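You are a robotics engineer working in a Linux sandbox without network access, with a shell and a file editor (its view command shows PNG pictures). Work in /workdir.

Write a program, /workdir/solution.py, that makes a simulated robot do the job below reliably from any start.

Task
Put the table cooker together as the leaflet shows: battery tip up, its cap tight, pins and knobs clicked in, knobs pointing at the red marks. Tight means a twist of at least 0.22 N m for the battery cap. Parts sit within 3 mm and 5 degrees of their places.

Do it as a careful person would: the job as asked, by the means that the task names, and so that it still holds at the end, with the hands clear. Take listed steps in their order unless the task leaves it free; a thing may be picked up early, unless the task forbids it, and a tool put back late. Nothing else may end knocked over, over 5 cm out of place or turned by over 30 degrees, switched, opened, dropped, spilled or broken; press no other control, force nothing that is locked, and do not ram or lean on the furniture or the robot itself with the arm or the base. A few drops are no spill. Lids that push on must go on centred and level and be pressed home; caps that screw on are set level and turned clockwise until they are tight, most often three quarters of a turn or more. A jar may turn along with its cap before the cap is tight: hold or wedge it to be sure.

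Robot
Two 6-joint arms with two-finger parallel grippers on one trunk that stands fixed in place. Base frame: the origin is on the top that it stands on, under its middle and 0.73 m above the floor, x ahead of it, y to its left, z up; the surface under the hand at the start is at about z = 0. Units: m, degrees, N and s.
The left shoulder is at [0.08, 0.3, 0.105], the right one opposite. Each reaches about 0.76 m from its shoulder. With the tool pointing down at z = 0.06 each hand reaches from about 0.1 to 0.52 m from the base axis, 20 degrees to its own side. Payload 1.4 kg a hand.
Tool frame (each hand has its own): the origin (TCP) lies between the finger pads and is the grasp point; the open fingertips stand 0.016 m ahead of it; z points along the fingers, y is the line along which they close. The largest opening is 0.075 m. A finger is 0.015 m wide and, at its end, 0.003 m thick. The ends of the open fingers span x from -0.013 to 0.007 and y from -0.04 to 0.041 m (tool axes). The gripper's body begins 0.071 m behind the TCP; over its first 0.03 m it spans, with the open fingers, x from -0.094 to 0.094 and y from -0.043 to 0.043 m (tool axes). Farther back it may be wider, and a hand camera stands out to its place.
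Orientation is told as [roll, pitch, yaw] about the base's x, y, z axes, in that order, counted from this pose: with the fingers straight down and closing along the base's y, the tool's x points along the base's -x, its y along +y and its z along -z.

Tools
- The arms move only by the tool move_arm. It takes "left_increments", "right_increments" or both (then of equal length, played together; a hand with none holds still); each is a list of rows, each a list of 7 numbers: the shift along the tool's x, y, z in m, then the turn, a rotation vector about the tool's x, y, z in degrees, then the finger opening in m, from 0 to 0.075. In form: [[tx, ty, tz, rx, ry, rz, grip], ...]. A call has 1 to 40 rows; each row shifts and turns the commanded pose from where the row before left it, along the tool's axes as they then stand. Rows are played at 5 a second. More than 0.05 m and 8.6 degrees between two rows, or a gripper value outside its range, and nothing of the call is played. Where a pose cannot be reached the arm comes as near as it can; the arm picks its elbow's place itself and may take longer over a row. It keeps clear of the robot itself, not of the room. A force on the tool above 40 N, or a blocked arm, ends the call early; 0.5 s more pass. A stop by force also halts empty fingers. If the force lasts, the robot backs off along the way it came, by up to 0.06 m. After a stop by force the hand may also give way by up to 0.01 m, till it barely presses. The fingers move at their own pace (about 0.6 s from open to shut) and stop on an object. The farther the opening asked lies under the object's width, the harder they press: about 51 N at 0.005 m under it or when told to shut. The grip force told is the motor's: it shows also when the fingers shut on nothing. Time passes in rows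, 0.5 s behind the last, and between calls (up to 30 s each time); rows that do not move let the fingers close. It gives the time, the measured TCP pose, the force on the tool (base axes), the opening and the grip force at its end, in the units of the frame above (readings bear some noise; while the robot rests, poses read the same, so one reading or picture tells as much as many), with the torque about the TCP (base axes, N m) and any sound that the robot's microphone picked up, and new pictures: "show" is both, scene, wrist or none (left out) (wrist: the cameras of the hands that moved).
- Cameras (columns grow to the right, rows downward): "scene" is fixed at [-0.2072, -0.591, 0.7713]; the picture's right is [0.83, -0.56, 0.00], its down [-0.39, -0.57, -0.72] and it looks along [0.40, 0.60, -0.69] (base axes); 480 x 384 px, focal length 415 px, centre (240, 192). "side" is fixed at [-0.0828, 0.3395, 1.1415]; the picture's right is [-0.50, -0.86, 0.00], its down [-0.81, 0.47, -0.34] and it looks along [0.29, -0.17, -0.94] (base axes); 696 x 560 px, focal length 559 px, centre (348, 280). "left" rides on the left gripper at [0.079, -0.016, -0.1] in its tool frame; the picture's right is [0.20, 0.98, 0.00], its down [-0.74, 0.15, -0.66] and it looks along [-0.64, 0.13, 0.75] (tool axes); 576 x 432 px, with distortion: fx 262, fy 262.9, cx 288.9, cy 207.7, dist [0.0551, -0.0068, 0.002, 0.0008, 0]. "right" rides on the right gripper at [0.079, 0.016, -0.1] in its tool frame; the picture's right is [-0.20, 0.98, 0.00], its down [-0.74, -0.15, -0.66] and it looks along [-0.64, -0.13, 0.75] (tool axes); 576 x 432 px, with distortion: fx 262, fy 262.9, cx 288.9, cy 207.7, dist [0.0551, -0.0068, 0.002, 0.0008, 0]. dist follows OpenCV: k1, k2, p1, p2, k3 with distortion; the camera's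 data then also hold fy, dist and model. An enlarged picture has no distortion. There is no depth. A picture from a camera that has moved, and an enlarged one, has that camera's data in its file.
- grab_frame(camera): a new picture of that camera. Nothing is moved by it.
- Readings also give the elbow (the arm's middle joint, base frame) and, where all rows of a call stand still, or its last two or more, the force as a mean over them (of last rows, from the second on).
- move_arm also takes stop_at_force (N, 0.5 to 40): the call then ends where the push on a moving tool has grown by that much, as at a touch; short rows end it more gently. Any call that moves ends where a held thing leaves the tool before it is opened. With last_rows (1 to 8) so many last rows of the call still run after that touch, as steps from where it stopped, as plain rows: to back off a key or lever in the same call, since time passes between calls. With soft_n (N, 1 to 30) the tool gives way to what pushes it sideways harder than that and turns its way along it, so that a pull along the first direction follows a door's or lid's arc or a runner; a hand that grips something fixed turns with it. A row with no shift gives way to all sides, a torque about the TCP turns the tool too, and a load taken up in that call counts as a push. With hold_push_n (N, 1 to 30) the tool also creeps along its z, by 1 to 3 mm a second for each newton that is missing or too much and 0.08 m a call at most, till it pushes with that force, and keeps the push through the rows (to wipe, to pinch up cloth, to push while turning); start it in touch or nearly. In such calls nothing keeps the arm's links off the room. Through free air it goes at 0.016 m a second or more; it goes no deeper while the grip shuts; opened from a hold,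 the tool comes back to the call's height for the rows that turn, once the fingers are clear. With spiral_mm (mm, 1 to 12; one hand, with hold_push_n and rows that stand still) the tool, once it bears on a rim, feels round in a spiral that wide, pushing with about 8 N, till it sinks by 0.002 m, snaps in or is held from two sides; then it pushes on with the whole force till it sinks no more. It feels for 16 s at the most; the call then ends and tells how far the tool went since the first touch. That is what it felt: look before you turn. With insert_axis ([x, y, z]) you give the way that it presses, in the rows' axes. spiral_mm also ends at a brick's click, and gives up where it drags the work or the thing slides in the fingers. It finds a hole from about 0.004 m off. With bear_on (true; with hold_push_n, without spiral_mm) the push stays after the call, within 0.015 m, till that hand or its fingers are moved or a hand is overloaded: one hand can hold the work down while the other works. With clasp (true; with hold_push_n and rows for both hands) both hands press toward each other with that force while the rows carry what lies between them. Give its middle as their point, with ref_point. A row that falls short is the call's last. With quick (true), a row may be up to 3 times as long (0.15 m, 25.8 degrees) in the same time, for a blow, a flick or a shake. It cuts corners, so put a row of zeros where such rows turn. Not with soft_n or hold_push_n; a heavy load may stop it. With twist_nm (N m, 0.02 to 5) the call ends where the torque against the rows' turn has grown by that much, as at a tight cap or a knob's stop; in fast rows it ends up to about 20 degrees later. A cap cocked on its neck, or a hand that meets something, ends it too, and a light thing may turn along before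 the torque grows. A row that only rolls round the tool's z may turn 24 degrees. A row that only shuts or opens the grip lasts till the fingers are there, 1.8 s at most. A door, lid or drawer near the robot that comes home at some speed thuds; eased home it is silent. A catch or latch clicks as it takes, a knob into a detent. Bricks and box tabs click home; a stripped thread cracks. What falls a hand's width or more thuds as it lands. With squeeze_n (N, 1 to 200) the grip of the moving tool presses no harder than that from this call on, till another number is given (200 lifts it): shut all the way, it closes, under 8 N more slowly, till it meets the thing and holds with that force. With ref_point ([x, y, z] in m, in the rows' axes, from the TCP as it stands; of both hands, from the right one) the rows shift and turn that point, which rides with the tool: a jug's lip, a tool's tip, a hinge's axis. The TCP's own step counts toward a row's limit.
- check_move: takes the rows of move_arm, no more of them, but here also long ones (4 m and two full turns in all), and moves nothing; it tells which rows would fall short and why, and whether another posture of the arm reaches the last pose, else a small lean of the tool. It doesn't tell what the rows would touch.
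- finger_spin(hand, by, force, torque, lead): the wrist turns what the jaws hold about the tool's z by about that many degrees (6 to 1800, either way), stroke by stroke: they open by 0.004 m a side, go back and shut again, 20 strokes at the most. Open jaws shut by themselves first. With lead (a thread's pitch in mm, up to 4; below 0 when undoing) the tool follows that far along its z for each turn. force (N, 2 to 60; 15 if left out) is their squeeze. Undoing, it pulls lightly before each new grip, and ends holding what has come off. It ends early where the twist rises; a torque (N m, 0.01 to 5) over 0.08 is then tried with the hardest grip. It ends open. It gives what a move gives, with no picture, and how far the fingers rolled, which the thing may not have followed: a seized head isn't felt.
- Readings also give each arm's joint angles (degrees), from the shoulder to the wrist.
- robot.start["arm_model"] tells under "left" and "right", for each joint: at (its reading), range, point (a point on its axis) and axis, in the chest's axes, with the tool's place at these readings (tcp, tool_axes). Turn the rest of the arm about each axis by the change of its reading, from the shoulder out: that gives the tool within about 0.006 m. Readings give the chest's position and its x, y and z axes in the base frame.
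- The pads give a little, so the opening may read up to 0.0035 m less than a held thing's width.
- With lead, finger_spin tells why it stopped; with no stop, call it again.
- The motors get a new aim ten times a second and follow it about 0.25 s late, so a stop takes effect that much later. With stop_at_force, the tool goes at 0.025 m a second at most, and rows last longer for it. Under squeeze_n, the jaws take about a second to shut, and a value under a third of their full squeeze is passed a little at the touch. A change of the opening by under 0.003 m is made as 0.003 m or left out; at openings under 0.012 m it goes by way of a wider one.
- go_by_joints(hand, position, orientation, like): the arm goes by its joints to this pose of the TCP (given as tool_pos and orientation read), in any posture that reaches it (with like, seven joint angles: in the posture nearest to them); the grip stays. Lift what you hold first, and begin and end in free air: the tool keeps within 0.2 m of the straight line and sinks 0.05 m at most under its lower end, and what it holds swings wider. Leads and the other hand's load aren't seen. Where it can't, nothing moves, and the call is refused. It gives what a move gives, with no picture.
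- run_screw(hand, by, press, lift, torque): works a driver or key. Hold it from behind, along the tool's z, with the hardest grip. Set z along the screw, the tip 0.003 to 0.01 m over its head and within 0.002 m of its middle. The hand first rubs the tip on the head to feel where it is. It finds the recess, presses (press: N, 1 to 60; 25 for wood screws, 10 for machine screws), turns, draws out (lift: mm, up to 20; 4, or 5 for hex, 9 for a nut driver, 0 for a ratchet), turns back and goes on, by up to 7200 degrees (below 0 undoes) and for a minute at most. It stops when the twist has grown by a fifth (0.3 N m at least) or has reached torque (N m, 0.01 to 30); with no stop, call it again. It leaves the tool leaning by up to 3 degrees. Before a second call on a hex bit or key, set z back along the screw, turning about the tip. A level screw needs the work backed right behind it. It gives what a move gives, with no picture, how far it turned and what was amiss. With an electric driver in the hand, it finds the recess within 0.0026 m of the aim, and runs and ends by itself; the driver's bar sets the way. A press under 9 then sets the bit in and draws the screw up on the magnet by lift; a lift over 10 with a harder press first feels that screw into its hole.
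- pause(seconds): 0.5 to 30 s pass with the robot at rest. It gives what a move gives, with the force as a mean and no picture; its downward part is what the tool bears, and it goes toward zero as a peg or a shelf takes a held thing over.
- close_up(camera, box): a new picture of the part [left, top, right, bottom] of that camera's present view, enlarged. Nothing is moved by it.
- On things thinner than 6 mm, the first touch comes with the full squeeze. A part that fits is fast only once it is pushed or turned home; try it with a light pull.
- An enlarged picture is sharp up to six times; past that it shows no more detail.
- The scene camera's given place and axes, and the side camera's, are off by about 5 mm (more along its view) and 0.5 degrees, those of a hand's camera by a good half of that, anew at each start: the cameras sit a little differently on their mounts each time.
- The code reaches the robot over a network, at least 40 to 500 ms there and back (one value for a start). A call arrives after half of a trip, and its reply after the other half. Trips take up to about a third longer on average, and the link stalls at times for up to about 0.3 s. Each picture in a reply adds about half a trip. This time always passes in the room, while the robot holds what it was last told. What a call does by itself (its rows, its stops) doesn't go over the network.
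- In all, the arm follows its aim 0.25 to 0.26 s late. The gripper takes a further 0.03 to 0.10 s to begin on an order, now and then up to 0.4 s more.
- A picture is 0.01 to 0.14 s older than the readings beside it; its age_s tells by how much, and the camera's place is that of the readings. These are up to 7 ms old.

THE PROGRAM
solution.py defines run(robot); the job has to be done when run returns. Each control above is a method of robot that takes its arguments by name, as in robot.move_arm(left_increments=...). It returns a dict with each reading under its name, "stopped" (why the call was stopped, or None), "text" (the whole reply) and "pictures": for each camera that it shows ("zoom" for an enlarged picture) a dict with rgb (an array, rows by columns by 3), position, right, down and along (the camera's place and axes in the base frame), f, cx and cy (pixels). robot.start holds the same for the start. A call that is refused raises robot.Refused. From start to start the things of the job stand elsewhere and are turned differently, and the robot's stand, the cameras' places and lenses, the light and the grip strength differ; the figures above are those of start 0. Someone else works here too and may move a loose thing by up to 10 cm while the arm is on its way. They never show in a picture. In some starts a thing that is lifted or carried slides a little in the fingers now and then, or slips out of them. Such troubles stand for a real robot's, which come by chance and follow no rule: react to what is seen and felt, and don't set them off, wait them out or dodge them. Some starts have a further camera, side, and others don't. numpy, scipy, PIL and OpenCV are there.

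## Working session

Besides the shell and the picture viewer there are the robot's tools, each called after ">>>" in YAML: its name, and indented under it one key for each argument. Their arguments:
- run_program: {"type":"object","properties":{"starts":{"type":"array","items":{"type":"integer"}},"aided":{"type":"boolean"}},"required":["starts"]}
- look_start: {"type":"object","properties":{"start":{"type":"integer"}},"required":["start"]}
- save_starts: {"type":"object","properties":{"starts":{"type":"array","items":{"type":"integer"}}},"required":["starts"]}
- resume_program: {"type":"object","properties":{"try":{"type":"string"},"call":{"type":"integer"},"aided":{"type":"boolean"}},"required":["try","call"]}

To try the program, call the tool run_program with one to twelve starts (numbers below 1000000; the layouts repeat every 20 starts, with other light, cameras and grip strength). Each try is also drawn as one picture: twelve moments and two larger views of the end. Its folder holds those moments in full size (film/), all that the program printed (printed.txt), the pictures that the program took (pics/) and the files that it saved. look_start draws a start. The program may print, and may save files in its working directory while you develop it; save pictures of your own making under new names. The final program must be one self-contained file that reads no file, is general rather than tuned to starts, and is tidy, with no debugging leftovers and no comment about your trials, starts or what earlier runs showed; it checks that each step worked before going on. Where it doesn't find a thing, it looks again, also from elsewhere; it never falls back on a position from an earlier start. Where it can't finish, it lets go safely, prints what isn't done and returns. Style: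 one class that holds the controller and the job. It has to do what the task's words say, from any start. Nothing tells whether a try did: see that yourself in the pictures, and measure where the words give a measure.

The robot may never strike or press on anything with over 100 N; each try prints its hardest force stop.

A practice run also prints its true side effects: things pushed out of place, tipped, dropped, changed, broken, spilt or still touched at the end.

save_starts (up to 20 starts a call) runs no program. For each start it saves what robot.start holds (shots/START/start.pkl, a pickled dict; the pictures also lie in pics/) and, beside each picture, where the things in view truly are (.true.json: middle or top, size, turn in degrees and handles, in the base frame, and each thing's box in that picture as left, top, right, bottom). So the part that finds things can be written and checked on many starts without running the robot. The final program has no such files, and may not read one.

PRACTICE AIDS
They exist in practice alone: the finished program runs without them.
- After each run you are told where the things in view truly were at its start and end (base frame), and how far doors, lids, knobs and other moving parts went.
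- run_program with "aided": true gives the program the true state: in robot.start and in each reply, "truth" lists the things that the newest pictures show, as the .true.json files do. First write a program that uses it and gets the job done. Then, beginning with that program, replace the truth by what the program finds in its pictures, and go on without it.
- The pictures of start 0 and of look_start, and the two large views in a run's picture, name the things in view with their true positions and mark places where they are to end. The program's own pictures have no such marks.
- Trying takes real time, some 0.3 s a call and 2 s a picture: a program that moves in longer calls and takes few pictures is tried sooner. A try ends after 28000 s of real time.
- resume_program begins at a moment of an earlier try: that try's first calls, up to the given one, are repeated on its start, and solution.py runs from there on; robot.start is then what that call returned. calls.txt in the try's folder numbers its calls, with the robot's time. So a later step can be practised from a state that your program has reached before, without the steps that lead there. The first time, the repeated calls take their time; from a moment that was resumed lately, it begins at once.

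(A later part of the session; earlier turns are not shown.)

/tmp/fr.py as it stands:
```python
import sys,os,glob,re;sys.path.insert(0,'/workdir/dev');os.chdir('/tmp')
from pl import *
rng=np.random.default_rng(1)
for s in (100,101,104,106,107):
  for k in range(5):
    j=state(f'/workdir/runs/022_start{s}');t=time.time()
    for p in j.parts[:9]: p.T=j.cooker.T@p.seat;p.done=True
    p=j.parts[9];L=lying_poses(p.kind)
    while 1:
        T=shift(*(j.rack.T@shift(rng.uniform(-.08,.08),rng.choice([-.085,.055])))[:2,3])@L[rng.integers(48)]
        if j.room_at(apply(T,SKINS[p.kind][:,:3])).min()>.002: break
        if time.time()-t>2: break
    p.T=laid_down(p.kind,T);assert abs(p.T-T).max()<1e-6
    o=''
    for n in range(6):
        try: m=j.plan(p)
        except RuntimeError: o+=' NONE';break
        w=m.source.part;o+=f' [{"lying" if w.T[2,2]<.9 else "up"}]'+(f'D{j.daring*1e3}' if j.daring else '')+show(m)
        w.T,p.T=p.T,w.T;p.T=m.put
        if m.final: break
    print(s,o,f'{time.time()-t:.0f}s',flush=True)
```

```bash
cd /workdir/dev; python fr.py 023 | head -80; cat fr.py; cat ins.py; cat lg.py
```

```text
drip pan 11 clean; 
copper pin 1 clean; 103:fr 111:frt5fr 114:fr 117:fr 118:fr 79:frt4f! 80:fr
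white pin 0 clean; 103:fr 111:frt2frt1f 117:fr 118:fr 80:fr 81:fr
burner head 7 clean; 111:frt3frt3frt4frt4!
flame ring 4 clean; 111:fr 81:fr
crown 6 clean; 81:fr
ring cover 4 clean; 81:frt2f
crown cover 6 clean; 
wind guard 6 clean; 118:! 80:frfrf
pot rest 12 clean; 103:fX 110:frt3f 117:frt4frt1frfrt-1! 117:frX 117:fr 117:frt1frt-1frt-0frt2! 117:fr 117:fX 117:fr 117:frt3frt-0frt1frt1! 117:frt3frt1f 117:frt4frt0fr! 80:frt1frt1frt1frt1! 80:frt1frt-1frt-0frt2! 80:frt1fr 80:frt2frt0frt0frt0! 80:frt1frt0fr 80:frt2frt0frt0frt0! 81:frt2frt1fr
cap 2 clean; 
collar 3 clean; 
black knob 2 clean; 
battery 1 clean; 
red knob 1 clean; 
import sys,glob,re,collections
"""fr.py RUNGLOB: per kind, how insertions went (f = feed, r = feel_round, t = touch_up, ! = failed)"""
R=collections.defaultdict(list)
for d in sorted(glob.glob(f'/workdir/runs/{sys.argv[1]}*')):
    cur=None
    for l in open(d+'/log.txt'):
        m=re.match(r'\s*(\d+) \s*(.*)',l)
        if not m: continue
        t=re.sub(r' +',' ',m[2])
        if t.startswith('PLAN') and not t.startswith(('PLAN he','PLAN turn')): kind=re.sub(r' (left|right|0\.0).*','',t[5:]).strip()
        if t.startswith('> insert'): cur=[d.split('start')[1]+':'];R[kind].append(cur)
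        elif cur is not None:
            if t.startswith('> feed'): cur.append('f')
            if t.startswith('> feel_round'): cur.append('r')
            if t.startswith('> touch_up'): cur.append('t%.0f'%(float(t.split()[-1])*1e3))
            if t.startswith('! insert'): cur.append('!')
            if t.startswith('< check_seat False'): cur.append('X')
for k,v in R.items():
    s=[''.join(c) for c in v];print(k,sum(x.endswith(':f') for x in s),'clean;',' '.join(x for x in s if not x.endswith(':f')))
import sys,glob,re
"""ins.py RUNGLOB kind: the lowers of each insertion attempt"""
for d in sorted(glob.glob(f'/workdir/runs/{sys.argv[1]}*')):
    kind=None;row='';rows=0
    for l in open(d+'/log.txt'):
        m=re.match(r'\s*(\d+) \s*(.*)',l)
        if not m: continue
        t=re.sub(r' +',' ',m[2]).replace('[ ','[')
        if t.startswith('PLAN') and not t.startswith(('PLAN he','PLAN turn')): kind=re.sub(r' (left|right|0\.0).*','',t[5:]);tilt=re.search(r' t-?\d+',t)[0]
        if kind is None or not re.search(sys.argv[2],kind): continue
        if t.startswith('load change'): load=re.search(r'vs plan \(tool\) (\[.*\])',t)[1]
        if t.startswith('> feed'): row=f"{d[-2:]} {m[1]} {kind[:6]}{tilt} {'rack ' if float(re.search(r'\[[-0-9.]+ [-0-9.]+ ([-0-9.]+)',t)[1])<10 else ''}{load}"
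        if row and t.startswith('lower'):
            v=re.search(r'\[(\S+) (\S+) (\S+)',t);row+=f' | {v[1]} {v[2]} {v[3]}'
        if row and t.startswith('> feel'): row+=' FEEL'
        if row and t.startswith('< feed'):
            rows+=1
            if rows<=int(sys.argv[3] if len(sys.argv)>3 else 9): print(row)
            row=''
import sys,glob,re
"""lg.py RUN [first last] [-v]: compact log"""
d=glob.glob(f'/workdir/runs/{sys.argv[1]}')[0];A=[a for a in sys.argv[2:] if a[0]!='-'];a,b=[int(x) for x in A]+[0,9999][len(A):];v='-v' in sys.argv
last=''
for l in open(d+'/log.txt'):
    m=re.match(r'\s*(\d+) \s*(.*)',l)
    if not m or not a<=int(m[1])<=b: continue
    t=re.sub(r' +',' ',m[2]).replace('[ ','[');t=re.sub(r' cpu [\d.]+$','',t)
    if re.match("EXTRA {'(taken|stops so|head pan, tilt': .[-0-9., ]*.})|TEXT",t): continue
    t=t.replace('hand out of reach, approached as far as the arm can','OOR');t=re.sub(r'stopped in row.*limit at|\(the readings.*','',t)
    if v:
        if re.match('FOUND|> sight|EASE|CAL|CHECK|> (adv|pick|put|feed|insert|check|press|feel|set_d)|< (adv|put|fit_p|feed)',t): continue
        t=re.sub(r' sag .*','',t)
    else:
        if not re.match('PLAN|SEATED|STROKE|TRIAL|! |STOPPED|TEXT|EXTRA|< pick False|< feel|> search|< sight_part None',t): continue
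        if t.startswith('!') and t.split(':',1)[1]==last: continue
        if t.startswith('!'): last=t.split(':',1)[1]
        else: last=''
        if t.startswith('STROKE'): t='S'+t.split()[1][0]+t.split()[3]
        if 'torque grew' in t: continue
        t=t.replace('; the commanded pose is now the measured one','').replace('final=True','F').replace('final=False','f').replace('PLAN ','PLAN')
        if t.startswith('SEATED'):
            e=[float(x) for x in re.findall(r'-?[\d.]+',t[t.index('['):])];sc=float(re.search(r'score ([\d.]+)',t)[1])
            if sc>.6 and max(map(abs,e[:3]))<2.5 and max(map(abs,e[3:]))<2.5: t='ok'
        t=re.sub(r' \[.*-> .*','',t) if t.startswith('PLAN') else re.sub(r'SEATED \D+(v\d+) score',r'chk \1',t).replace('RuntimeError','')
    print(m[1],t[:200].replace('PLAN','*').replace("EXTRA {'heard': ",'{'),end='\n' if v else ' | ')
print()
```

```bash
cd /workdir/dev; cat dev_run.py; cat debug.py; cat ovl.py
```

```text
from debug import *
import glob,json
class Quit(Exception): pass
class D(Debug):
    FITS=False
    TRACE=('fit_part','pick','put','approach','sight_part','sight_seat','insert','feed','feel_round','press','tighten','check_seat','set_down','search','recover','advance','touch_up','clear_hands','search_cooker','search_rest','look_at','screw')
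    def solve_calibration(s,seen):
        r=super().solve_calibration(seen);s.log('CAL',P(s.cooker.T),'rms',np.sqrt((r*r).mean()).round(2),'max',abs(r).max().round(1))
    def match(s,view,kind,guesses,*a,**k):
        f=super().match(view,kind,guesses,*a,**k);who=sys._getframe(1).f_code.co_name
        if who=='sight_seated': s.log(f'SEATED {kind} v{view.n} score {f.score:.2f}',(offset(guesses[0],f.T)*UN).round(1))
        elif s.clutter is not None: s.log(f'match {kind} v{view.n} merit {f.merit:.2f} score {f.score:.2f}')
        return f
    def traced(s,name,f):
        return super().traced(name,f) if name not in('pick','put','approach','tighten','screw') else (lambda *m:super(D,s).traced(name,lambda:f(*m))())
    def plan(s,part,*a):
        t=time.process_time();m=super().plan(part,*a)
        s.log('PLAN',m.source.part.name,s.daring or '', f"{m.arm.side} final={m.final} c{m.cost:.1f} t{np.arccos(-m.grasp.T[2,2])/DEG*np.sign(-m.grasp.T[2,0]):.0f} {P(m.take)} -> {P(m.put)}",f'cpu {time.process_time()-t:.0f}');return m
    DROP=()
    def fit_part(s,part):
        s.to_drop=part.kind in s.DROP;super().fit_part(part)
    def withdraw(s,arm,rise):
        super().withdraw(arm,rise)
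        if arm.part and getattr(s,'to_drop',0):
            s.to_drop=False;s.log('PLAN dropping it');s.set_grip(arm,arm.grasp.release);s.set_grip(arm,0);raise RuntimeError('dropped on purpose')
    def let_go(s,arm):
        s.placed=arm.part;super().let_go(arm)
    def put(s,move):
        super().put(move);p=s.placed
        if p.done and p.kind in KNOBS+PINS:
            with suppress(RuntimeError): s.sight_seated(move.arm,p)
    def hemmed_in(s,*a):
        n=s.n;r=super().hemmed_in(*a)
        if s.n>n: s.log('PLAN hemmed',s.n-n,r)
        return r
    def plan_held(s,*a):
        m=super().plan_held(*a);s.log('PLAN held',f'final={m.final} c{m.cost:.1f} {P(m.put)}');return m
    def plan_turning(s,*a):
        m=super().plan_turning(*a);s.log('PLAN turn',f'{m.arm.side} stroke {m.stroke/DEG:.0f} t{np.arccos(-m.grasp.T[2,2])/DEG*np.sign(-m.grasp.T[2,0]):.0f}');return m
    def sweep(s,arm,tools,*a,**k):
        T=s.tool(arm);r=super().sweep(arm,tools,*a,**k)
        if k: s.log('STROKE',r,f'turned {-yaw_of(s.tool(arm)@inv(T))/DEG:.1f}','T',s.reply[arm.side+'_torque'],'F',s.reply[arm.side+'_contact_force'],'q',arm.reading/DEG)
        return r
    def realign(s,arm):
        q=arm.reading;super().realign(arm);d=abs(arm.reading-q).max()/DEG
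        if d>1.5: s.log('REALIGN',(arm.reading-q)/DEG)
    def settle(s,arm,target,*a):
        n=s.n;e=super().settle(arm,target,*a);s.log(f'settle x{s.n-n}',(e*UN).round(1),'sag',arm.sag/DEG);return e
    def lower(s,arm,place,h,**k):
        r=super().lower(arm,place,h,**k);s.log(f'lower {h*1e3:.1f} -> {r*1e3:.1f}',(offset(place,s.tool(arm)@arm.hold)*UN).round(1),'F',s.reply[arm.side+'_contact_force']);return r
    def sight_load(s,arm):
        h=arm.hold;r=super().sight_load(arm);G=inv(arm.grasp.T)
        s.log('load change',(offset(h,arm.hold)*UN).round(1),'vs plan (tool)',((arm.hold-G)[:3,3]*1e3).round(1),'opening',round(s.opening(arm)*1e3,1));return r
    def set_grip(s,arm,o):
        super().set_grip(arm,o);s.log('grip',round(o*1e3,1),round(s.opening(arm)*1e3,1),s.reply[arm.side+'_gripper_force'])
    def relax(s,arm):
        if sys._getframe(1).f_code.co_name=='press': s.log('pressed F',s.reply[arm.side+'_contact_force'],'lead',(arm.aim-arm.reading)/DEG)
        super().relax(arm)
    def call(s,control,**k):
        if time.time()-s.t0>s.limit: raise Quit('real time limit')
        try: r=CookerJob.call(s,control,**k)
        except RuntimeError as e: s.log('STOPPED refused',e);raise
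        s.n+=1
        if r.get('stopped'): s.log('STOPPED',r['stopped'])
        extra={a:b for a,b in r.items() if not a.startswith(('left_','right_','chest','pictures','text','truth','clock','stopped','left j','right j','taken','stops so','head pan')) and 'times;' not in a}
        if extra and control!='check_move': s.log('EXTRA',extra)
        if control=='move_arm' and 'out of reach' in r['text']: s.log('OORTEXT',r['text'][:600].replace('\n',' '))
        if control=='check_move' and 'short' in r['text']: s.log('CHECKMOVE',r['text'][:250].replace('\n',' '))
        return r
def run(robot):
    cfg=json.load(open('/workdir/dev/cfg.json'));start=int(os.getcwd().split('start')[1].split('_')[0]);cfg={**cfg,**cfg.get(str(start),{})};D.limit=cfg.get('limit',1e9);D.DROP=cfg.get('drop',())
    if cfg.get('from'):
        j=load(glob.glob(f'/workdir/runs/{cfg["from"][0]}*start{start}')[0]+f'/ck_{cfg["from"][1]}.pkl',D,robot);j.reply=dict(j.reply,**robot.start);j.__dict__.setdefault('cap_turns',0)
    else: j=D(robot)
    try:
        if not cfg.get('from'): j.prepare();j.survey();j.checkpoint('survey')
        for p in j.things(): j.log('FOUND',short(p))
        for e in cfg.get('exp',[]):
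            import exper;getattr(exper,e)(j)
        for i in cfg.get('only',range(19)):
            try:
                if not j.finished(j.parts[i]): j.fit_part(j.parts[i]);j.checkpoint(f'{i:02d}')
            except (RuntimeError,LookupError) as e:
                print(e)
                if not cfg.get('go_on'): break
        j.clear_hands()
    except Exception: j.log(traceback.format_exc());print(traceback.format_exc()[-200:])
    print('not done:',[i for i,p in enumerate(j.parts) if not j.finished(p) and i in cfg.get('only',range(19))],f'real {time.time()-j.t0:.0f}');j.flush()
"""development wrapper: logs, overlays, checkpoints"""
import sys,os,time,pickle,traceback,functools,subprocess
os.environ.setdefault('OMP_NUM_THREADS','1');os.environ.setdefault('OPENBLAS_NUM_THREADS','1')
import job
from job import *
cv2.setNumThreads(1)
np.set_printoptions(precision=2,suppress=True,linewidth=220)
PAL=np.array([(200,160,110),(255,255,255),(0,0,0),(255,255,0),(255,120,0),(255,0,0),(0,0,255),(130,70,60)],np.uint8)
UN=np.array([1e3]*3+[1/DEG]*3)
def gam(a,g=.65): return (255*(a/255.)**g).astype(np.uint8)
def draw(view,solids,T,scenery=(),im=None,col=(0,255,0),px=8):
    if im is None: im=gam(view.rgb)
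    for u,v in model_edges(view,solids,T,scenery,px).pixels-.5: cv2.circle(im,(int(u*16),int(v*16)),9,col,-1,cv2.LINE_AA,4)
    return im
def P(T): return f'[{T[0,3]*1e3:.1f} {T[1,3]*1e3:.1f} {T[2,3]*1e3:.1f} yaw {yaw_of(T)/DEG:.1f} tilt {np.arccos(np.clip(T[2,2],-1,1))/DEG:.1f}]'
def short(x):
    if isinstance(x,Record):
        if hasattr(x,'side'): return x.side
        if hasattr(x,'name'): return x.name+(P(x.T) if x.T is not None else '')
        if hasattr(x,'rgb'): return f'view{getattr(x,"n","")}'
        if hasattr(x,'score'): return f'fit({x.score:.2f} {P(x.T) if hasattr(x,"T") else ""})'
        return 'rec('+','.join(f'{k}={short(v)}' for k,v in vars(x).items())+')'
    if isinstance(x,np.ndarray): return P(x) if x.shape==(4,4) else str(x) if x.size<13 else f'arr{x.shape}'
    if isinstance(x,(list,tuple)): return '('+','.join(map(short,x))+')' if len(x)<7 else f'list{len(x)}'
    if isinstance(x,float): return f'{x:.4g}'
    return str(x)
def slim(v):
    for k in('tones','labels'): setattr(v,k,None)
    v.blurred={};return v
def fatten(v): return v
class Debug(CookerJob):
    TRACE=()
    def __init__(s,robot,state=None):
        s.n=0;s.f=open('log.txt','a');s.depth=0;s.t0=time.time();s.shown=None;os.makedirs('ov',exist_ok=True)
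        if state is None: super().__init__(robot)
        else:
            s.__dict__.update(state);s.robot=robot
            for p in s.parts:
                if getattr(p,'setbacks',np.zeros((1,1))).shape[1]!=len(GRASPS[p.kind]): p.setbacks=np.zeros((2,len(GRASPS[p.kind]),1))
        if not hasattr(job,'fit0'): job.fit0=job.fit
        def fit(view,solids,T,prior,doubt,scenery=(),*a,**k):
            f=job.fit0(view,solids,T,prior,doubt,scenery,*a,**k);name=next((k for k,v in SHAPES.items() if v is solids),'other')
            if s.FITS: s.log(f'fit {name} v{getattr(view,"n","")} {f.score:.2f} {P(f.T)} d={offset(prior,f.T)*UN}')
            if hasattr(view,'n'):
                if s.shown is None or s.shown[0] is not view: s.flush();s.shown=(view,{})
                key=(name,tuple((f.T[:3,3]*30).round()))
                if key not in s.shown[1] or s.shown[1][key][0]<f.score: s.shown[1][key]=(f.score,solids,f.T,scenery)
            return f
        job.fit=fit
        for name in s.TRACE: setattr(s,name,s.traced(name,getattr(s,name)))
    FITS=True
    def flush(s):
        if s.shown:
            v,F=s.shown;im=gam(v.rgb)
            for (sc,S,T,sce),col in zip(sorted(F.values(),key=lambda f:-f[0]),[(0,255,0),(255,0,255),(0,255,255)]): draw(v,S,T,sce,im,col)
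            cv2.putText(im,str(v.n),(4,16),0,.55,(255,0,0),2);cv2.imwrite(f'ov/{v.n:04d}.jpg',im[:,:,::-1],[1,92]);s.shown=None
    def traced(s,name,f):
        def g(*a,**k):
            s.log(f'> {name} '+' '.join(map(short,a))+' '+' '.join(f'{x}={short(y)}' for x,y in k.items()));s.depth+=1;t=time.process_time()
            try: r=f(*a,**k)
            except Exception as e: s.depth-=1;s.log(f'! {name}: {e!r}');raise
            s.depth-=1;t=time.process_time()-t
            if r is not None or t>3: s.log(f'< {name} {short(r)} cpu {t:.1f}')
            return r
        return g
    def log(s,*a): print(f'{s.n:4d} '+' '*s.depth+' '.join(map(str,a)),file=s.f,flush=True)
    def call(s,control,**k):
        r=super().call(control,**k);s.n+=1
        t=r.get('text','')
        if r.get('stopped'): s.log('STOPPED',r['stopped'])
        if control in('finger_spin',) or 'sound' in t.lower() or 'heard' in t.lower(): s.log('TEXT',{a:b for a,b in r.items() if not a.startswith(('left_','right_','chest','pictures','text','truth'))})
        return r
    def picture(s,arm,points=None):
        v=super().picture(arm,points);v.n=s.n;s.flush();s.shown=(v,{})
        if s.clutter is not None:
            os.makedirs('snap',exist_ok=True);st={k:x for k,x in s.__dict__.items() if k not in('robot','f','shown','depth','t0','examined','chart','wide_views') and not callable(x)};st['reply']={k:x for k,x in s.reply.items() if k!='pictures'};st['wide_views']=[]
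            pickle.dump((st,slim(Record(**vars(v)))),open(f'snap/{s.n:04d}.pkl','wb'))
        return v
    def checkpoint(s,name):
        keep=[(v,None,v.labels,v.blurred) for v in s.wide_views]
        for v in s.wide_views: slim(v)
        st={k:v for k,v in s.__dict__.items() if k not in('robot','f','shown','depth','t0','examined') and not callable(v)};st['reply']={k:v for k,v in s.reply.items() if k!='pictures'}
        pickle.dump(st,open(f'ck_{name}.pkl','wb'));s.log('CHECKPOINT',name,f'real {time.time()-s.t0:.0f} cpu {time.process_time():.0f} clock {s.reply["clock"]} rss {__import__("resource").getrusage(0).ru_maxrss//1024} at {time.strftime("%H:%M:%S")}')
        for v,a,b,c in keep: v.tones,v.labels,v.blurred=a,b,c
def load(path,cls=Debug,robot=None): return cls(robot,pickle.load(open(path,'rb')))
def chart_image(j,f=2):
    w=j.chart[...,0]+1e-9;im=np.stack([j.chart[...,1]/w*255,j.chart[...,1]/w*255,255*(w>1e-6)],-1);C=CELLS.reshape(-1,3)+.004*Z
    for S,T,c in [(j.room.screens,j.room.T,(255,0,0))]+[(SHAPES[t.kind],t.T,(0,200,0)) for t in j.things()]:
        m=(distance(S,apply(inv(T),C))<.003).reshape(w.shape);im[m]=.4*im[m]+.6*np.array(c)
    if j.clutter is not None: im[j.clutter<0]=(255,0,255)
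    return cv2.resize(im[::-1,::-1].astype(np.uint8),None,fx=f,fy=f,interpolation=0)
def snap(run,n,cls=Debug):
    import glob
    st,v=pickle.load(open(glob.glob(f'/workdir/runs/{run}')[0]+f'/snap/{n:04d}.pkl','rb'));j=cls(None,st);fatten(v);j.picture=lambda arm,points=None:v;return j,v
import sys,glob,cv2;sys.path.insert(0,'/workdir/dev')
from show import sheet
"""ovl.py RUN s:n s:n ..."""
F=[min(glob.glob(f'/workdir/runs/{sys.argv[1]}*start{a.split(":")[0]}/ov/*.jpg'),key=lambda f:abs(int(f[-8:-4])+.1-int(a.split(":")[1]))) for a in sys.argv[2:]];w=576 if len(F)<7 else 432
sheet([cv2.imread(f)[:,:,::-1] for f in F],'/tmp/a.png',min(len(F),1750//w),(w,w*3//4))
```

```bash
cd /workdir/dev; python ins.py 023 'pot rest' 14 | cut -c1-220
```

```text
03 522 pot re t-5 [-21.1 5.1 7.1] | -0.1 1.3 13.8 | 4.4 2.3 5.2 | 1.7 2.1 -0.1
03 574 pot re t0 [-0.1 -0.1 -0.8] | 1.6 0.3 13.9 | 0.8 1.2 7.1 | 1.3 0.5 -0.8
03 606 pot re t-10 [2.2 0.1 0. ] | -0.4 -1.5 13.1 | 0. -1.8 6.2 | 0.5 -1.2 -2.4
03 639 pot re t10 [-1. 0. 4.5] | 0.2 -0.5 13.5 | 1.6 -0.3 5. | 1.2 -0.7 -1.5Traceback (most recent call last):
  File "/workdir/dev/ins.py", line 9, in <module>
    if t.startswith('PLAN') and not t.startswith(('PLAN he','PLAN turn')): kind=re.sub(r' (left|right|0\.0).*','',t[5:]);tilt=re.search(r' t-?\d+',t)[0]
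                                                                                                                              ~~~~~~~~~~~~~~~~~~~~~~~^^^
TypeError: 'NoneType' object is not subscriptable
```

```bash
cd /workdir/dev; sed -i "s/('PLAN he','PLAN turn')/('PLAN he','PLAN turn','PLAN drop')/" ins.py fr.py; python ins.py 023 'pot rest' 14 | cut -c1-200
```

```text
03 522 pot re t-5 [-21.1 5.1 7.1] | -0.1 1.3 13.8 | 4.4 2.3 5.2 | 1.7 2.1 -0.1
03 574 pot re t0 [-0.1 -0.1 -0.8] | 1.6 0.3 13.9 | 0.8 1.2 7.1 | 1.3 0.5 -0.8
03 606 pot re t-10 [2.2 0.1 0. ] | -0.4 -1.5 13.1 | 0. -1.8 6.2 | 0.5 -1.2 -2.4
03 639 pot re t10 [-1. 0. 4.5] | 0.2 -0.5 13.5 | 1.6 -0.3 5. | 1.2 -0.7 -1.5
10 254 pot re t0 [0.3 0.2 0.2] | 0.4 -0.6 13.8 | 1.2 -1. 6.7 | 0.9 -1.4 -1.7
10 311 pot re t-10 [0.9 0.2 0.3] | -0.3 0.2 14.4 | 1. -0.9 13. | 1.1 -0.8 13. FEEL | 2.1 -1.3 13.1
10 325 pot re t-10 [2.3 -0.2 -2.6] | -0.3 0.6 14.9 | -0.6 -0.4 6.7 | 0.1 0.5 -0.
10 381 pot re t10 [0.3 0.1 0.3] | -0.3 -1.6 13.4 | -0.3 -0.5 3.3 | -0.6 -0.8 -1.
12 465 pot re t10 [-1.1 0.1 0.5] | -1. 0.4 14.3 | 0.5 -0. 7.3 | 0.2 1.2 -0.6
17 556 pot re t-45 [3.3 0.6 -0.7] | -0.3 2. 18. | 1. -0.3 16.6 | 1.7 -0.4 16.7 FEEL | 0.9 -3.4 12.4
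17 571 pot re t-45 [2.6 0.4 0.2] | 0. 2.2 16.5 | -1. 1.1 15.9 FEEL | 0.9 -0.7 15.1 | 1.6 -0.8 15.3
17 586 pot re t-45 [2.5 0.2 0.4] | 0.2 1.5 16.3 | 0.1 1.6 16.2 FEEL | 1.2 -0.6 12.4 | 1.5 -1.2 11.5 | 2.1 -1.8 6.6 | 1.6 -1.4 6.6
17 606 pot re t-45 [3.2 0.2 -0.4] | -0.5 0.9 16.5 | -0.5 1. 16.5 FEEL | -1.2 2. 16.8
17 633 pot re t-45 [2. -0.2 0.8] | -0.6 0.4 15.2 | -0.3 0.4 14.6 FEEL | 1.1 -0.1 -1.1
17 675 pot re t-50 [3.1 1.1 2.8] | -1.3 2.6 16.4 | -1.7 2.4 16.1 FEEL | -0.6 -0.1 0.3
17 713 pot re t20 [0.7 0.2 1. ] | 0.1 -0.3 14.8 | 0.2 -0. 14.5 FEEL | 0.9 -0.2 14.9
17 724 pot re t20 [1. 0.1 -0. ] | 0.3 -0.5 17. | 0.4 -0.3 16.9 FEEL | -0.9 1.2 16.7
17 735 pot re t20 [0.8 0.2 0.7] | 0.1 -0.9 16.3 | -0.1 -0.4 16.1 FEEL | 0.7 1.3 16.3
17 746 pot re t20 [0.7 0.2 0.9] | 0.1 -1.1 14.3 | 0.2 -0.7 13.9 FEEL | 1.7 0.7 14.1
17 766 pot re t20 rack [1.5 0. -1. ] | -0.7 -0. 15.1 | 0. 0.1 14.9 FEEL | 3.4 -0.1 -0.8
17 800 pot re t-40 [3.6 -1.7 1.4] | 0.4 2.1 14.8 | 0.1 -2.8 6.3 | 0.6 -0.8 1.3 | 0.8 0.4 1.1
17 840 pot re t20 [0.4 -0. 0.3] | 0.2 -0.6 15.5 | -0. -0.7 15.4 FEEL | -2.3 -0.1 7.4 | -2.6 -0.7 -0.5
17 916 pot re t5 [1.6 0.3 0.6] | 0.3 0. 13.6 | 0.3 -0.2 13.1 FEEL | 1.4 1.7 13.1
80 702 pot re t0 [2.9 0. 0.5] | 0.1 -0.4 15.2 | -0.6 -0.2 14.9 FEEL | -0.9 0.1 14.9
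80 715 pot re t0 [3.1 -0. 0.1] | 0.5 -0.3 15.5 | -0.4 -0.4 15. FEEL | -0.8 -0.7 15.3
80 726 pot re t0 [3.1 -0. 0. ] | 0.3 -0.4 15.6 | 0. -0.2 15.3 FEEL | -1.1 -0.6 15.5
80 738 pot re t0 [3.1 0. 0.1] | 0.5 -0.5 15.6 | -0.1 -0.4 15.3 FEEL | -1.3 0.3 15.4
80 760 pot re t0 rack [3.1 0. 0. ] | 0.6 1. 14.6 | 0.2 0.6 6.8 | 0.1 0.9 -0.5
80 793 pot re t0 [3.8 0.1 2.5] | -0.2 0.6 13.6 | 1.5 0.8 8.3 | 2.1 0.9 -3.
80 825 pot re t10 [1.3 0.2 0.1] | -0.6 -0.7 14.7 | -0.8 -0.5 14.4 FEEL | -0. -2.1 14.6
80 837 pot re t10 [2.9 -0.1 -3. ] | 0.5 -0.2 17.4 | 0.2 -0.1 17.2 FEEL | -1.7 -2.3 17.1
80 848 pot re t10 [2.4 -0. -2. ] | 0.2 -0.4 16.5 | 0. -0.3 16.3 FEEL | -1.8 -2.6 16.2
80 859 pot re t10 [1.6 0.1 -0.4] | -0.3 -0.4 15.1 | -0.5 -0.4 14.7 FEEL | 0.3 -1.5 14.4
80 879 pot re t10 [2.1 0. -1.7] | 0.4 -0.1 15.4 | 0.4 -0.7 15.1 FEEL | -0.5 -0.4 15.1
80 891 pot re t10 [2.2 0. -2.1] | 0.3 0.4 15.7 | 0.1 0.3 15.4 FEEL | -1.3 1.3 7.7 | -1.4 1.3 -0.8
80 925 pot re t10 [2. 0.3 1. ] | -0.4 -0.6 14.6 | -0.7 -0.3 14.3 FEEL | -0.7 0.1 14.4
80 936 pot re t10 [2.7 0. -0.6] | 0.4 -0.7 15.9 | 0.3 -0.6 15.8 FEEL | 1. -1.2 15.9
81 584 pot re t5 [0. 0. 3.7] | -0.7 -0.6 13.5 | -0.8 -0.1 8. | -0.5 -0.4 0.
81 616 pot re t5 [-0.8 0.1 -2.3] | 1.2 -0.3 12.9 | 1.2 -1.2 6.7 | 1.7 -0.8 0.8
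81 655 pot re t5 rack [0. 0.2 1.1] | 0. -1.5 13.4 | 0.5 -2.5 7.6 | 1.1 -2.4 -0.9
81 687 pot re t10 [-0.7 0.2 2. ] | -0.2 0.5 14.5 | 0.9 -0.4 8.5 | 0.8 0.1 -1.8
81 718 pot re t5 [-0. 0.3 1. ] | -0. 0. 14.2 | 0.2 -0.6 13.9 FEEL | 1.6 1.1 13.8
81 730 pot re t5 [0.5 0.1 0.1] | -0.3 0.5 14.9 | -0.2 0.3 14.6 FEEL | 0. 0.8 14.5
81 743 pot re t5 [0.6 0.1 -0. ] | -0.1 -0.1 15.5 | -0.2 -0.2 15. FEEL | -2.2 -0. 9.4 | -2.3 0.3 -0.8
```

```bash
cd /workdir/dev; python lg.py 023_start80 680 745 -v | cut -c1-170 | head -70; python ovl.py 023 80:697 80:700 80:701 80:712 80:713 80:823
```

```text
680 < sight_seat [373.7 432.9 4.8 yaw -81.0 tilt 0.8]
681 match pot rest v681 merit 0.71 score 0.72
681 < sight_part [374.0 432.9 4.5 yaw -81.1 tilt 0.8]
683 settle x2 [-0.8 0.9 1.7 -0.3 -0.3 0. ]
684 settle x1 [-0.1 0.4 0.6 -0.1 -0.2 0. ]
685 < sight_seat [374.1 431.5 5.2 yaw -81.3 tilt 0.6]
686 match pot rest v686 merit 0.61 score 0.68
686 < sight_part [374.1 431.6 4.7 yaw -81.4 tilt 0.6]
687 settle x1 [0.4 0.3 0.2 -0.1 0. 0.2]
687 < approach [374.1 431.6 4.7 yaw -81.4 tilt 0.6]
688 grip 0.0 5.3 51.1
690 match pot rest v690 merit 0.65 score 0.66
690 match pot rest v690 merit 0.65 score 0.66
690 load change [2.5 0.2 -0.3 0.6 0.1 0.4] vs plan (tool) [2.9 -0.1 0.5] opening 5.3
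690 < pick True
695 match pot rest v695 merit 0.53 score 0.69
695 match pot rest v695 merit 0.53 score 0.69
695 load change [-0.2 -0.1 -0.2 -0.2 0.1 -0. ] vs plan (tool) [2.7 0. 0.8] opening 5.3
696 < sight_seat [212.0 165.5 63.2 yaw 48.9 tilt 0.3]
697 lower 34.0 -> 32.9 [0.4 2. 32.9 0.2 -0.1 0.3] F [-0.4, 1.0, -2.8]
698 settle x1 [1. -0.1 -0.5 -0.1 -0.4 0. ]
699 match pot rest v699 merit 0.55 score 0.71
699 match pot rest v699 merit 0.55 score 0.71
699 load change [0.1 -0. 0.3 -0.1 -0. -0.2] vs plan (tool) [2.9 0. 0.5] opening 5.3
700 < sight_seat [213.2 166.1 63.2 yaw 49.4 tilt 0.3]
702 settle x2 [0.2 -0. 0.3 -0.2 -0. 0.1]
703 lower 14.0 -> 15.2 [0.1 -0.4 15.2 -0.3 0.1 -0.1] F [-0.6, -0.1, -0.4]
704 lower 13.2 -> 14.9 [-0.6 -0.2 14.9 -0.3 0.3 0. ] F [-0.1, 1.6, 1.3]
707 < feel_round 0.01531
708 lower 13.3 -> 14.9 [-0.9 0.1 14.9 -0.1 0.3 0. ] F [0.2, 1.2, 2.8]
708 > touch_up left 0.001113 
709 lower 22.0 -> 23.5 [-1.3 -2.1 23.4 -0.3 0.4 -0.2] F [1.5, -1.7, 0.7]
710 settle x1 [-0.5 0.4 0.1 -0.1 -0.1 0. ]
711 match pot rest v711 merit 0.55 score 0.71
711 match pot rest v711 merit 0.55 score 0.71
711 load change [-0.4 -0.1 -0.7 0. 0. 0. ] vs plan (tool) [3.1 -0. 0.1] opening 5.3
712 < sight_seat [213.3 166.0 63.3 yaw 49.5 tilt 0.2]
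715 settle x3 [-0.2 0. 0.6 -0.1 -0. -0. ]
716 lower 14.0 -> 15.5 [0.5 -0.3 15.5 -0.2 0. -0.1] F [-0.8, -0.4, -0.1]
717 lower 13.5 -> 15.0 [-0.4 -0.4 15. -0.5 0.2 -0.1] F [-1.5, -0.1, 2.5]
720 < feel_round 0.01564
721 lower 13.6 -> 15.3 [-0.8 -0.7 15.3 -0.3 0.1 -0.1] F [-0.1, 1.5, 1.7]
721 > touch_up left 0.0007331 
722 lower 22.0 -> 23.6 [-1.7 -3. 23.6 -0.4 0.3 -0.2] F [2.0, -1.6, 1.0]
723 settle x1 [-0.3 1.1 0.3 -0.1 -0. 0.1]
724 match pot rest v724 merit 0.54 score 0.70
724 match pot rest v724 merit 0.54 score 0.70
724 load change [-0.3 -0. -0.7 0. 0. -0. ] vs plan (tool) [3.1 -0. 0. ] opening 5.3
725 < sight_seat [213.2 165.8 63.1 yaw 49.3 tilt 0.2]
726 settle x1 [0.1 -0.6 0.3 -0. 0. -0.1]
727 lower 14.0 -> 15.6 [0.3 -0.4 15.6 -0.3 -0. -0. ] F [-0.4, 1.0, 0.0]
728 lower 13.6 -> 15.3 [0. -0.2 15.3 -0.2 0.1 -0. ] F [-1.0, -0.5, 2.5]
731 < feel_round 0.0158
732 lower 13.8 -> 15.5 [-1.1 -0.6 15.5 -0.3 0.7 0.1] F [-0.8, 0.8, 2.5]
732 > touch_up left 0.0005467 
733 lower 22.0 -> 23.2 [-0.7 -2.9 23.1 -0.4 0.4 -0.2] F [1.1, -1.4, 0.7]
734 settle x1 [-0.7 0.9 0.3 0. -0.1 0.1]
735 match pot rest v735 merit 0.56 score 0.72
735 match pot rest v735 merit 0.56 score 0.72
735 load change [-0.3 -0.1 -0.6 -0. 0. 0. ] vs plan (tool) [3.1 0. 0.1] opening 5.3
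736 < sight_seat [213.0 165.5 63.0 yaw 49.3 tilt 0.2]
738 settle x2 [0.1 0.5 0.1 0.1 -0. 0.1]
739 lower 14.0 -> 15.6 [0.5 -0.5 15.6 -0.5 0.1 -0.1] F [-0.8, -0.8, -1.3]
740 lower 13.6 -> 15.3 [-0.1 -0.4 15.3 -0.4 0.1 -0.1] F [-1.5, 2.0, 2.6]
743 < feel_round 0.01597
744 lower 14.0 -> 15.4 [-1.3 0.3 15.4 -0.2 0.5 -0.1] F [-0.1, 0.5, 3.2]
744 > touch_up left 0.0005615 
745 lower 22.0 -> 23.6 [-0.8 -1.4 23.6 -0.3 0.3 -0.3] F [1.1, -1.2, 0.3]
745 ! insert: RuntimeError('the pot rest does not go in')
745 ! put: RuntimeError('the pot rest does not go in')
```

View /tmp/a.png

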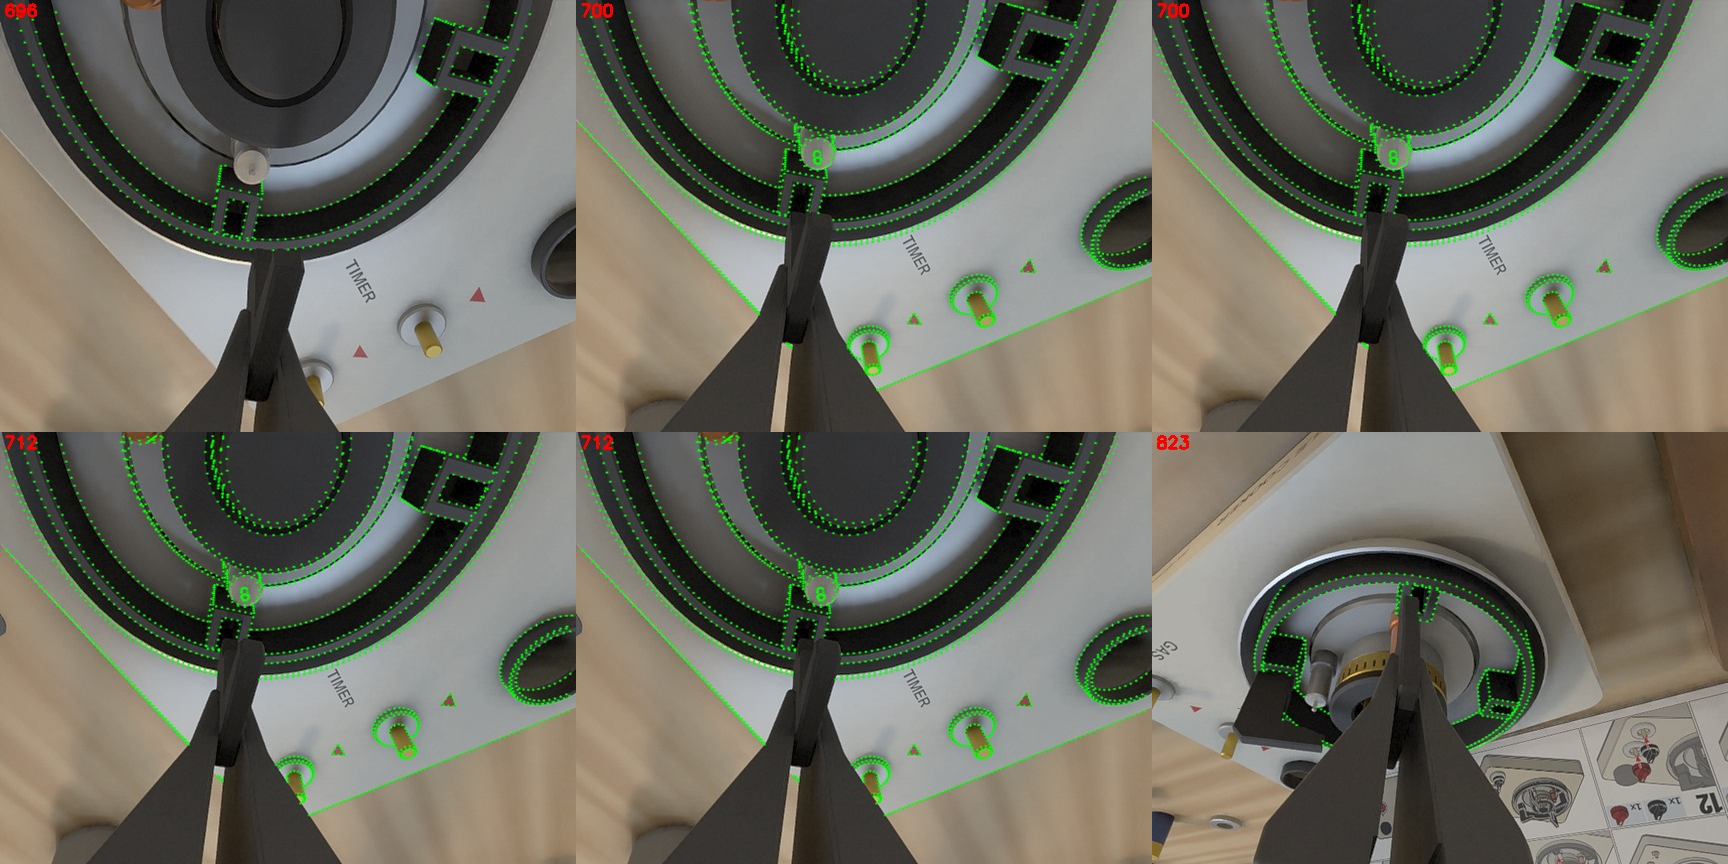

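```bash
cd /workdir/dev; python ovl.py 023 80:686 80:690 80:699 80:822 117:711 117:722; cat src/4_vision.py
```

```text
# ---------------------------------------------------------------- pictures

def told_pose(picture):
    u, _, v = np.linalg.svd(np.c_[picture['right'], picture['down'], picture['along']])
    return pose(u @ v, picture['position'])


def make_view(picture, T, wood=None):
    """A picture with its lens and the camera's pose T."""
    return Record(rgb=picture['rgb'], T=T, size=np.array(picture['rgb'].shape[1::-1]),
                  f=np.array([picture['f'], picture.get('fy') or picture['f']]),
                  centre=np.array([picture['cx'], picture['cy']]), dist=picture.get('dist'),
                  blurred={}, wood=wood, labels=None)


def project(view, points):
    """Pixels of points in the camera's frame."""
    depth = np.maximum(points[..., 2], .4 * norm(points[..., :2], axis=-1) + 1e-6)
    x, y = points[..., 0] / depth, points[..., 1] / depth
    if view.dist is not None:
        k1, k2, p1, p2, k3 = view.dist
        r = x * x + y * y
        gain = 1 + np.minimum(r, 3) * (k1 + np.minimum(r, 3) * (k2 + np.minimum(r, 3) * k3))
        x, y = x * gain + 2 * p1 * x * y + p2 * (r + 2 * x * x), y * gain + p1 * (r + 2 * y * y) + 2 * p2 * x * y
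    return view.centre + view.f * np.stack([x, y], -1)


def unproject(view, pixels):
    """Rays through pixels, in the camera's frame."""
    rays = np.ones(np.shape(pixels)[:-1] + (3,))
    rays[..., :2] = (pixels - view.centre) / view.f
    for _ in range(6):
        rays[..., :2] += .9 * (pixels - project(view, rays)) / view.f
    return rays


def inside(view, pixels, border=0):
    return ((pixels > border) & (pixels < view.size - border)).all(-1)


def sample(image, pixels):
    grid = np.atleast_3d(pixels).reshape(-1, pixels.shape[-2], 2).astype(np.float32) - .5
    values = cv2.remap(image, grid[..., 0], grid[..., 1], cv2.INTER_LINEAR, borderMode=cv2.BORDER_REPLICATE)
    return values.reshape(pixels.shape[:-1] + image.shape[2:])


def on_level(view, pixels, z):
    """Where the rays through pixels meet the level z."""
    rays = unproject(view, pixels) @ view.T[:3, :3].T
    return view.T[:3, 3] + rays * (z - view.T[2, 3]) / np.minimum(rays[..., 2:], -1e-3)


def smoothed(view, sigma):
    if sigma not in view.blurred:
        view.blurred[sigma] = cv2.GaussianBlur(np.log(view.rgb.astype(np.float32) + 20), (0, 0), sigma)
    return view.blurred[sigma]


def model_edges(view, solids, T, scenery, spacing, border=4):
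    """Pixels, normals, edge numbers and pose derivatives of the edges that show of solids at T."""
    eye, to_camera = apply(inv(T), view.T[:3, 3]), inv(view.T) @ T
    step = spacing * max(box_distance(*bounds(solids), eye), .08) / view.f[0]
    P, tangents, numbers = outline(solids, eye, step)
    keep = inside(view, project(view, apply(to_camera, P)), border)
    keep[keep] = in_sight([(solids, T), *scenery], apply(T, P[keep]), view.T[:3, 3])
    P, tangents, seen = P[keep], tangents[keep], apply(to_camera, P[keep])
    pixels = project(view, seen)
    G = np.stack([project(view, seen + 1e-5 * axis) - pixels for axis in to_camera[:3, :3].T], -1) / 1e-5
    normals = np.einsum('nij,nj->ni', G, tangents)[:, ::-1] * [-1, 1]
    normals /= norm(normals, axis=1)[:, None] + 1e-9
    g = np.einsum('ni,nij->nj', normals, G)
    return Record(pixels=pixels, normals=normals, numbers=numbers[keep], J=np.c_[g, np.cross(P, g)], points=P)


def picture_edges(view, edges, width):
    """Offsets and strengths of the four likeliest picture edges along each model normal."""
    steps = np.arange(-int(3 * width) - 5, int(3 * width) + 6)
    lines = edges.pixels[:, None] + steps[:, None] * edges.normals[:, None]
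    aside = edges.normals[:, None, ::-1] * [1, -1]
    tones = sum(sample(smoothed(view, .7 if width < 3 else 1.2), lines + a * aside) for a in (-1.5, 0, 1.5))
    slope = norm(tones[:, 2:] - tones[:, :-2], axis=2) / 6
    a, b, c = slope[:, :-2], slope[:, 1:-1], slope[:, 2:]
    peak = (b > a) & (b >= c)
    offsets = steps[2:-2] + np.where(peak, .5 * (a - c) / np.minimum(a - 2 * b + c, -1e-9), 0)
    strengths = peak * b * b / (b * b + .025 ** 2)
    best = np.argsort(-strengths * np.exp(-.12 * (offsets / width) ** 2), 1)[:, :4]
    return np.take_along_axis(offsets, best, 1), np.take_along_axis(strengths, best, 1)


def rival_edges(edges, spacing):
    """Offsets along each normal of other model edges that run alongside."""
    near = cKDTree(edges.pixels).query(edges.pixels, min(16, len(edges.pixels)))[1]
    D, n = edges.pixels[near] - edges.pixels[:, None], edges.normals[:, None]
    alongside = ((edges.numbers[near] != edges.numbers[:, None]) & (abs((edges.normals[near] * n).sum(2)) > .9)
                 & (abs(D[..., 0] * n[..., 1] - D[..., 1] * n[..., 0]) < .6 * spacing))
    offsets = np.where(alongside, (D * n).sum(2), 1e3)
    return np.take_along_axis(offsets, np.argsort(abs(offsets), 1)[:, :3], 1)


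def fit(view, solids, T, prior, doubt, scenery=(), widths=(8, 5, 3, 2, 1.3, 1), spacing=6):
    """Move solids from T onto the picture's edges, given a prior pose and its covariance."""
    weight = inv(doubt)
    for width in widths:
        edges = model_edges(view, solids, T, scenery, spacing)
        if len(edges.pixels) < 12:
            return Record(T=T, score=0, doubt=doubt)
        offsets, strengths = picture_edges(view, edges, width)
        rivals, J, step, pull = rival_edges(edges, spacing), edges.J, np.zeros(6), weight @ offset(prior, T)
        for _ in range(8):
            misses = offsets - (J @ step)[:, None]
            own = np.exp(-.5 * (misses / width) ** 2)
            others = np.exp(-.5 * ((misses[..., None] - rivals[:, None]) / width) ** 2).sum(2)
            votes = strengths * own / (own + others + .3)
            total = votes.sum(1) + 1e-12
            weighted = J.T * np.minimum(total, .8) / (2 * width * width)
            step = np.linalg.solve(weighted @ J + weight, weighted @ ((votes * offsets).sum(1) / total) - pull)
        T = nudge(T, step)
    return Record(T=T, score=(strengths * own).max(1).mean(), doubt=inv(weighted @ J + weight))


def slide(view, solids, T, reach, scenery=(), cell=3, count=1):
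    """The best (score, pose) pairs among sideways shifts of up to reach pixels."""
    edges = model_edges(view, solids, T, scenery, 2 * cell, -reach // 2)
    if len(edges.pixels) < 12:
        return []
    small = cv2.resize(smoothed(view, .6 * cell), None, fx=1 / cell, fy=1 / cell, interpolation=cv2.INTER_AREA)
    gx, gy = cv2.Sobel(small, -1, 1, 0) / 8, cv2.Sobel(small, -1, 0, 1) / 8
    xx, yy, xy = (gx * gx).sum(2), (gy * gy).sum(2), (gx * gy).sum(2)
    r = int(reach / cell) + 1
    fields = [np.pad(g / (xx + yy + .02 ** 2), 2 * r + 2) for g in (xx - yy, 2 * xy, .3 * (xx + yy))]
    scores = np.zeros((2 * r + 1, 2 * r + 1), np.float32)
    for (u, v), (a, b) in zip((edges.pixels / cell).astype(int) + r + 2, edges.normals):
        window = np.s_[v:v + 2 * r + 1, u:u + 2 * r + 1]
        scores += fields[0][window] * (a * a - b * b) + fields[1][window] * (2 * a * b) + fields[2][window]
    peaks = np.argwhere(scores == cv2.dilate(scores, np.ones((5, 5))))
    middle, found = edges.pixels.mean(0), []
    for v, u in sorted(peaks, key=lambda i: -scores[tuple(i)])[:count]:
        rays = unproject(view, np.array([middle, middle + cell * np.array([u - r, v - r])]))
        moved = view.T @ swing(*rays) @ inv(view.T) @ T
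        found.append((scores[v, u] / len(edges.pixels), moved))
    return found
```

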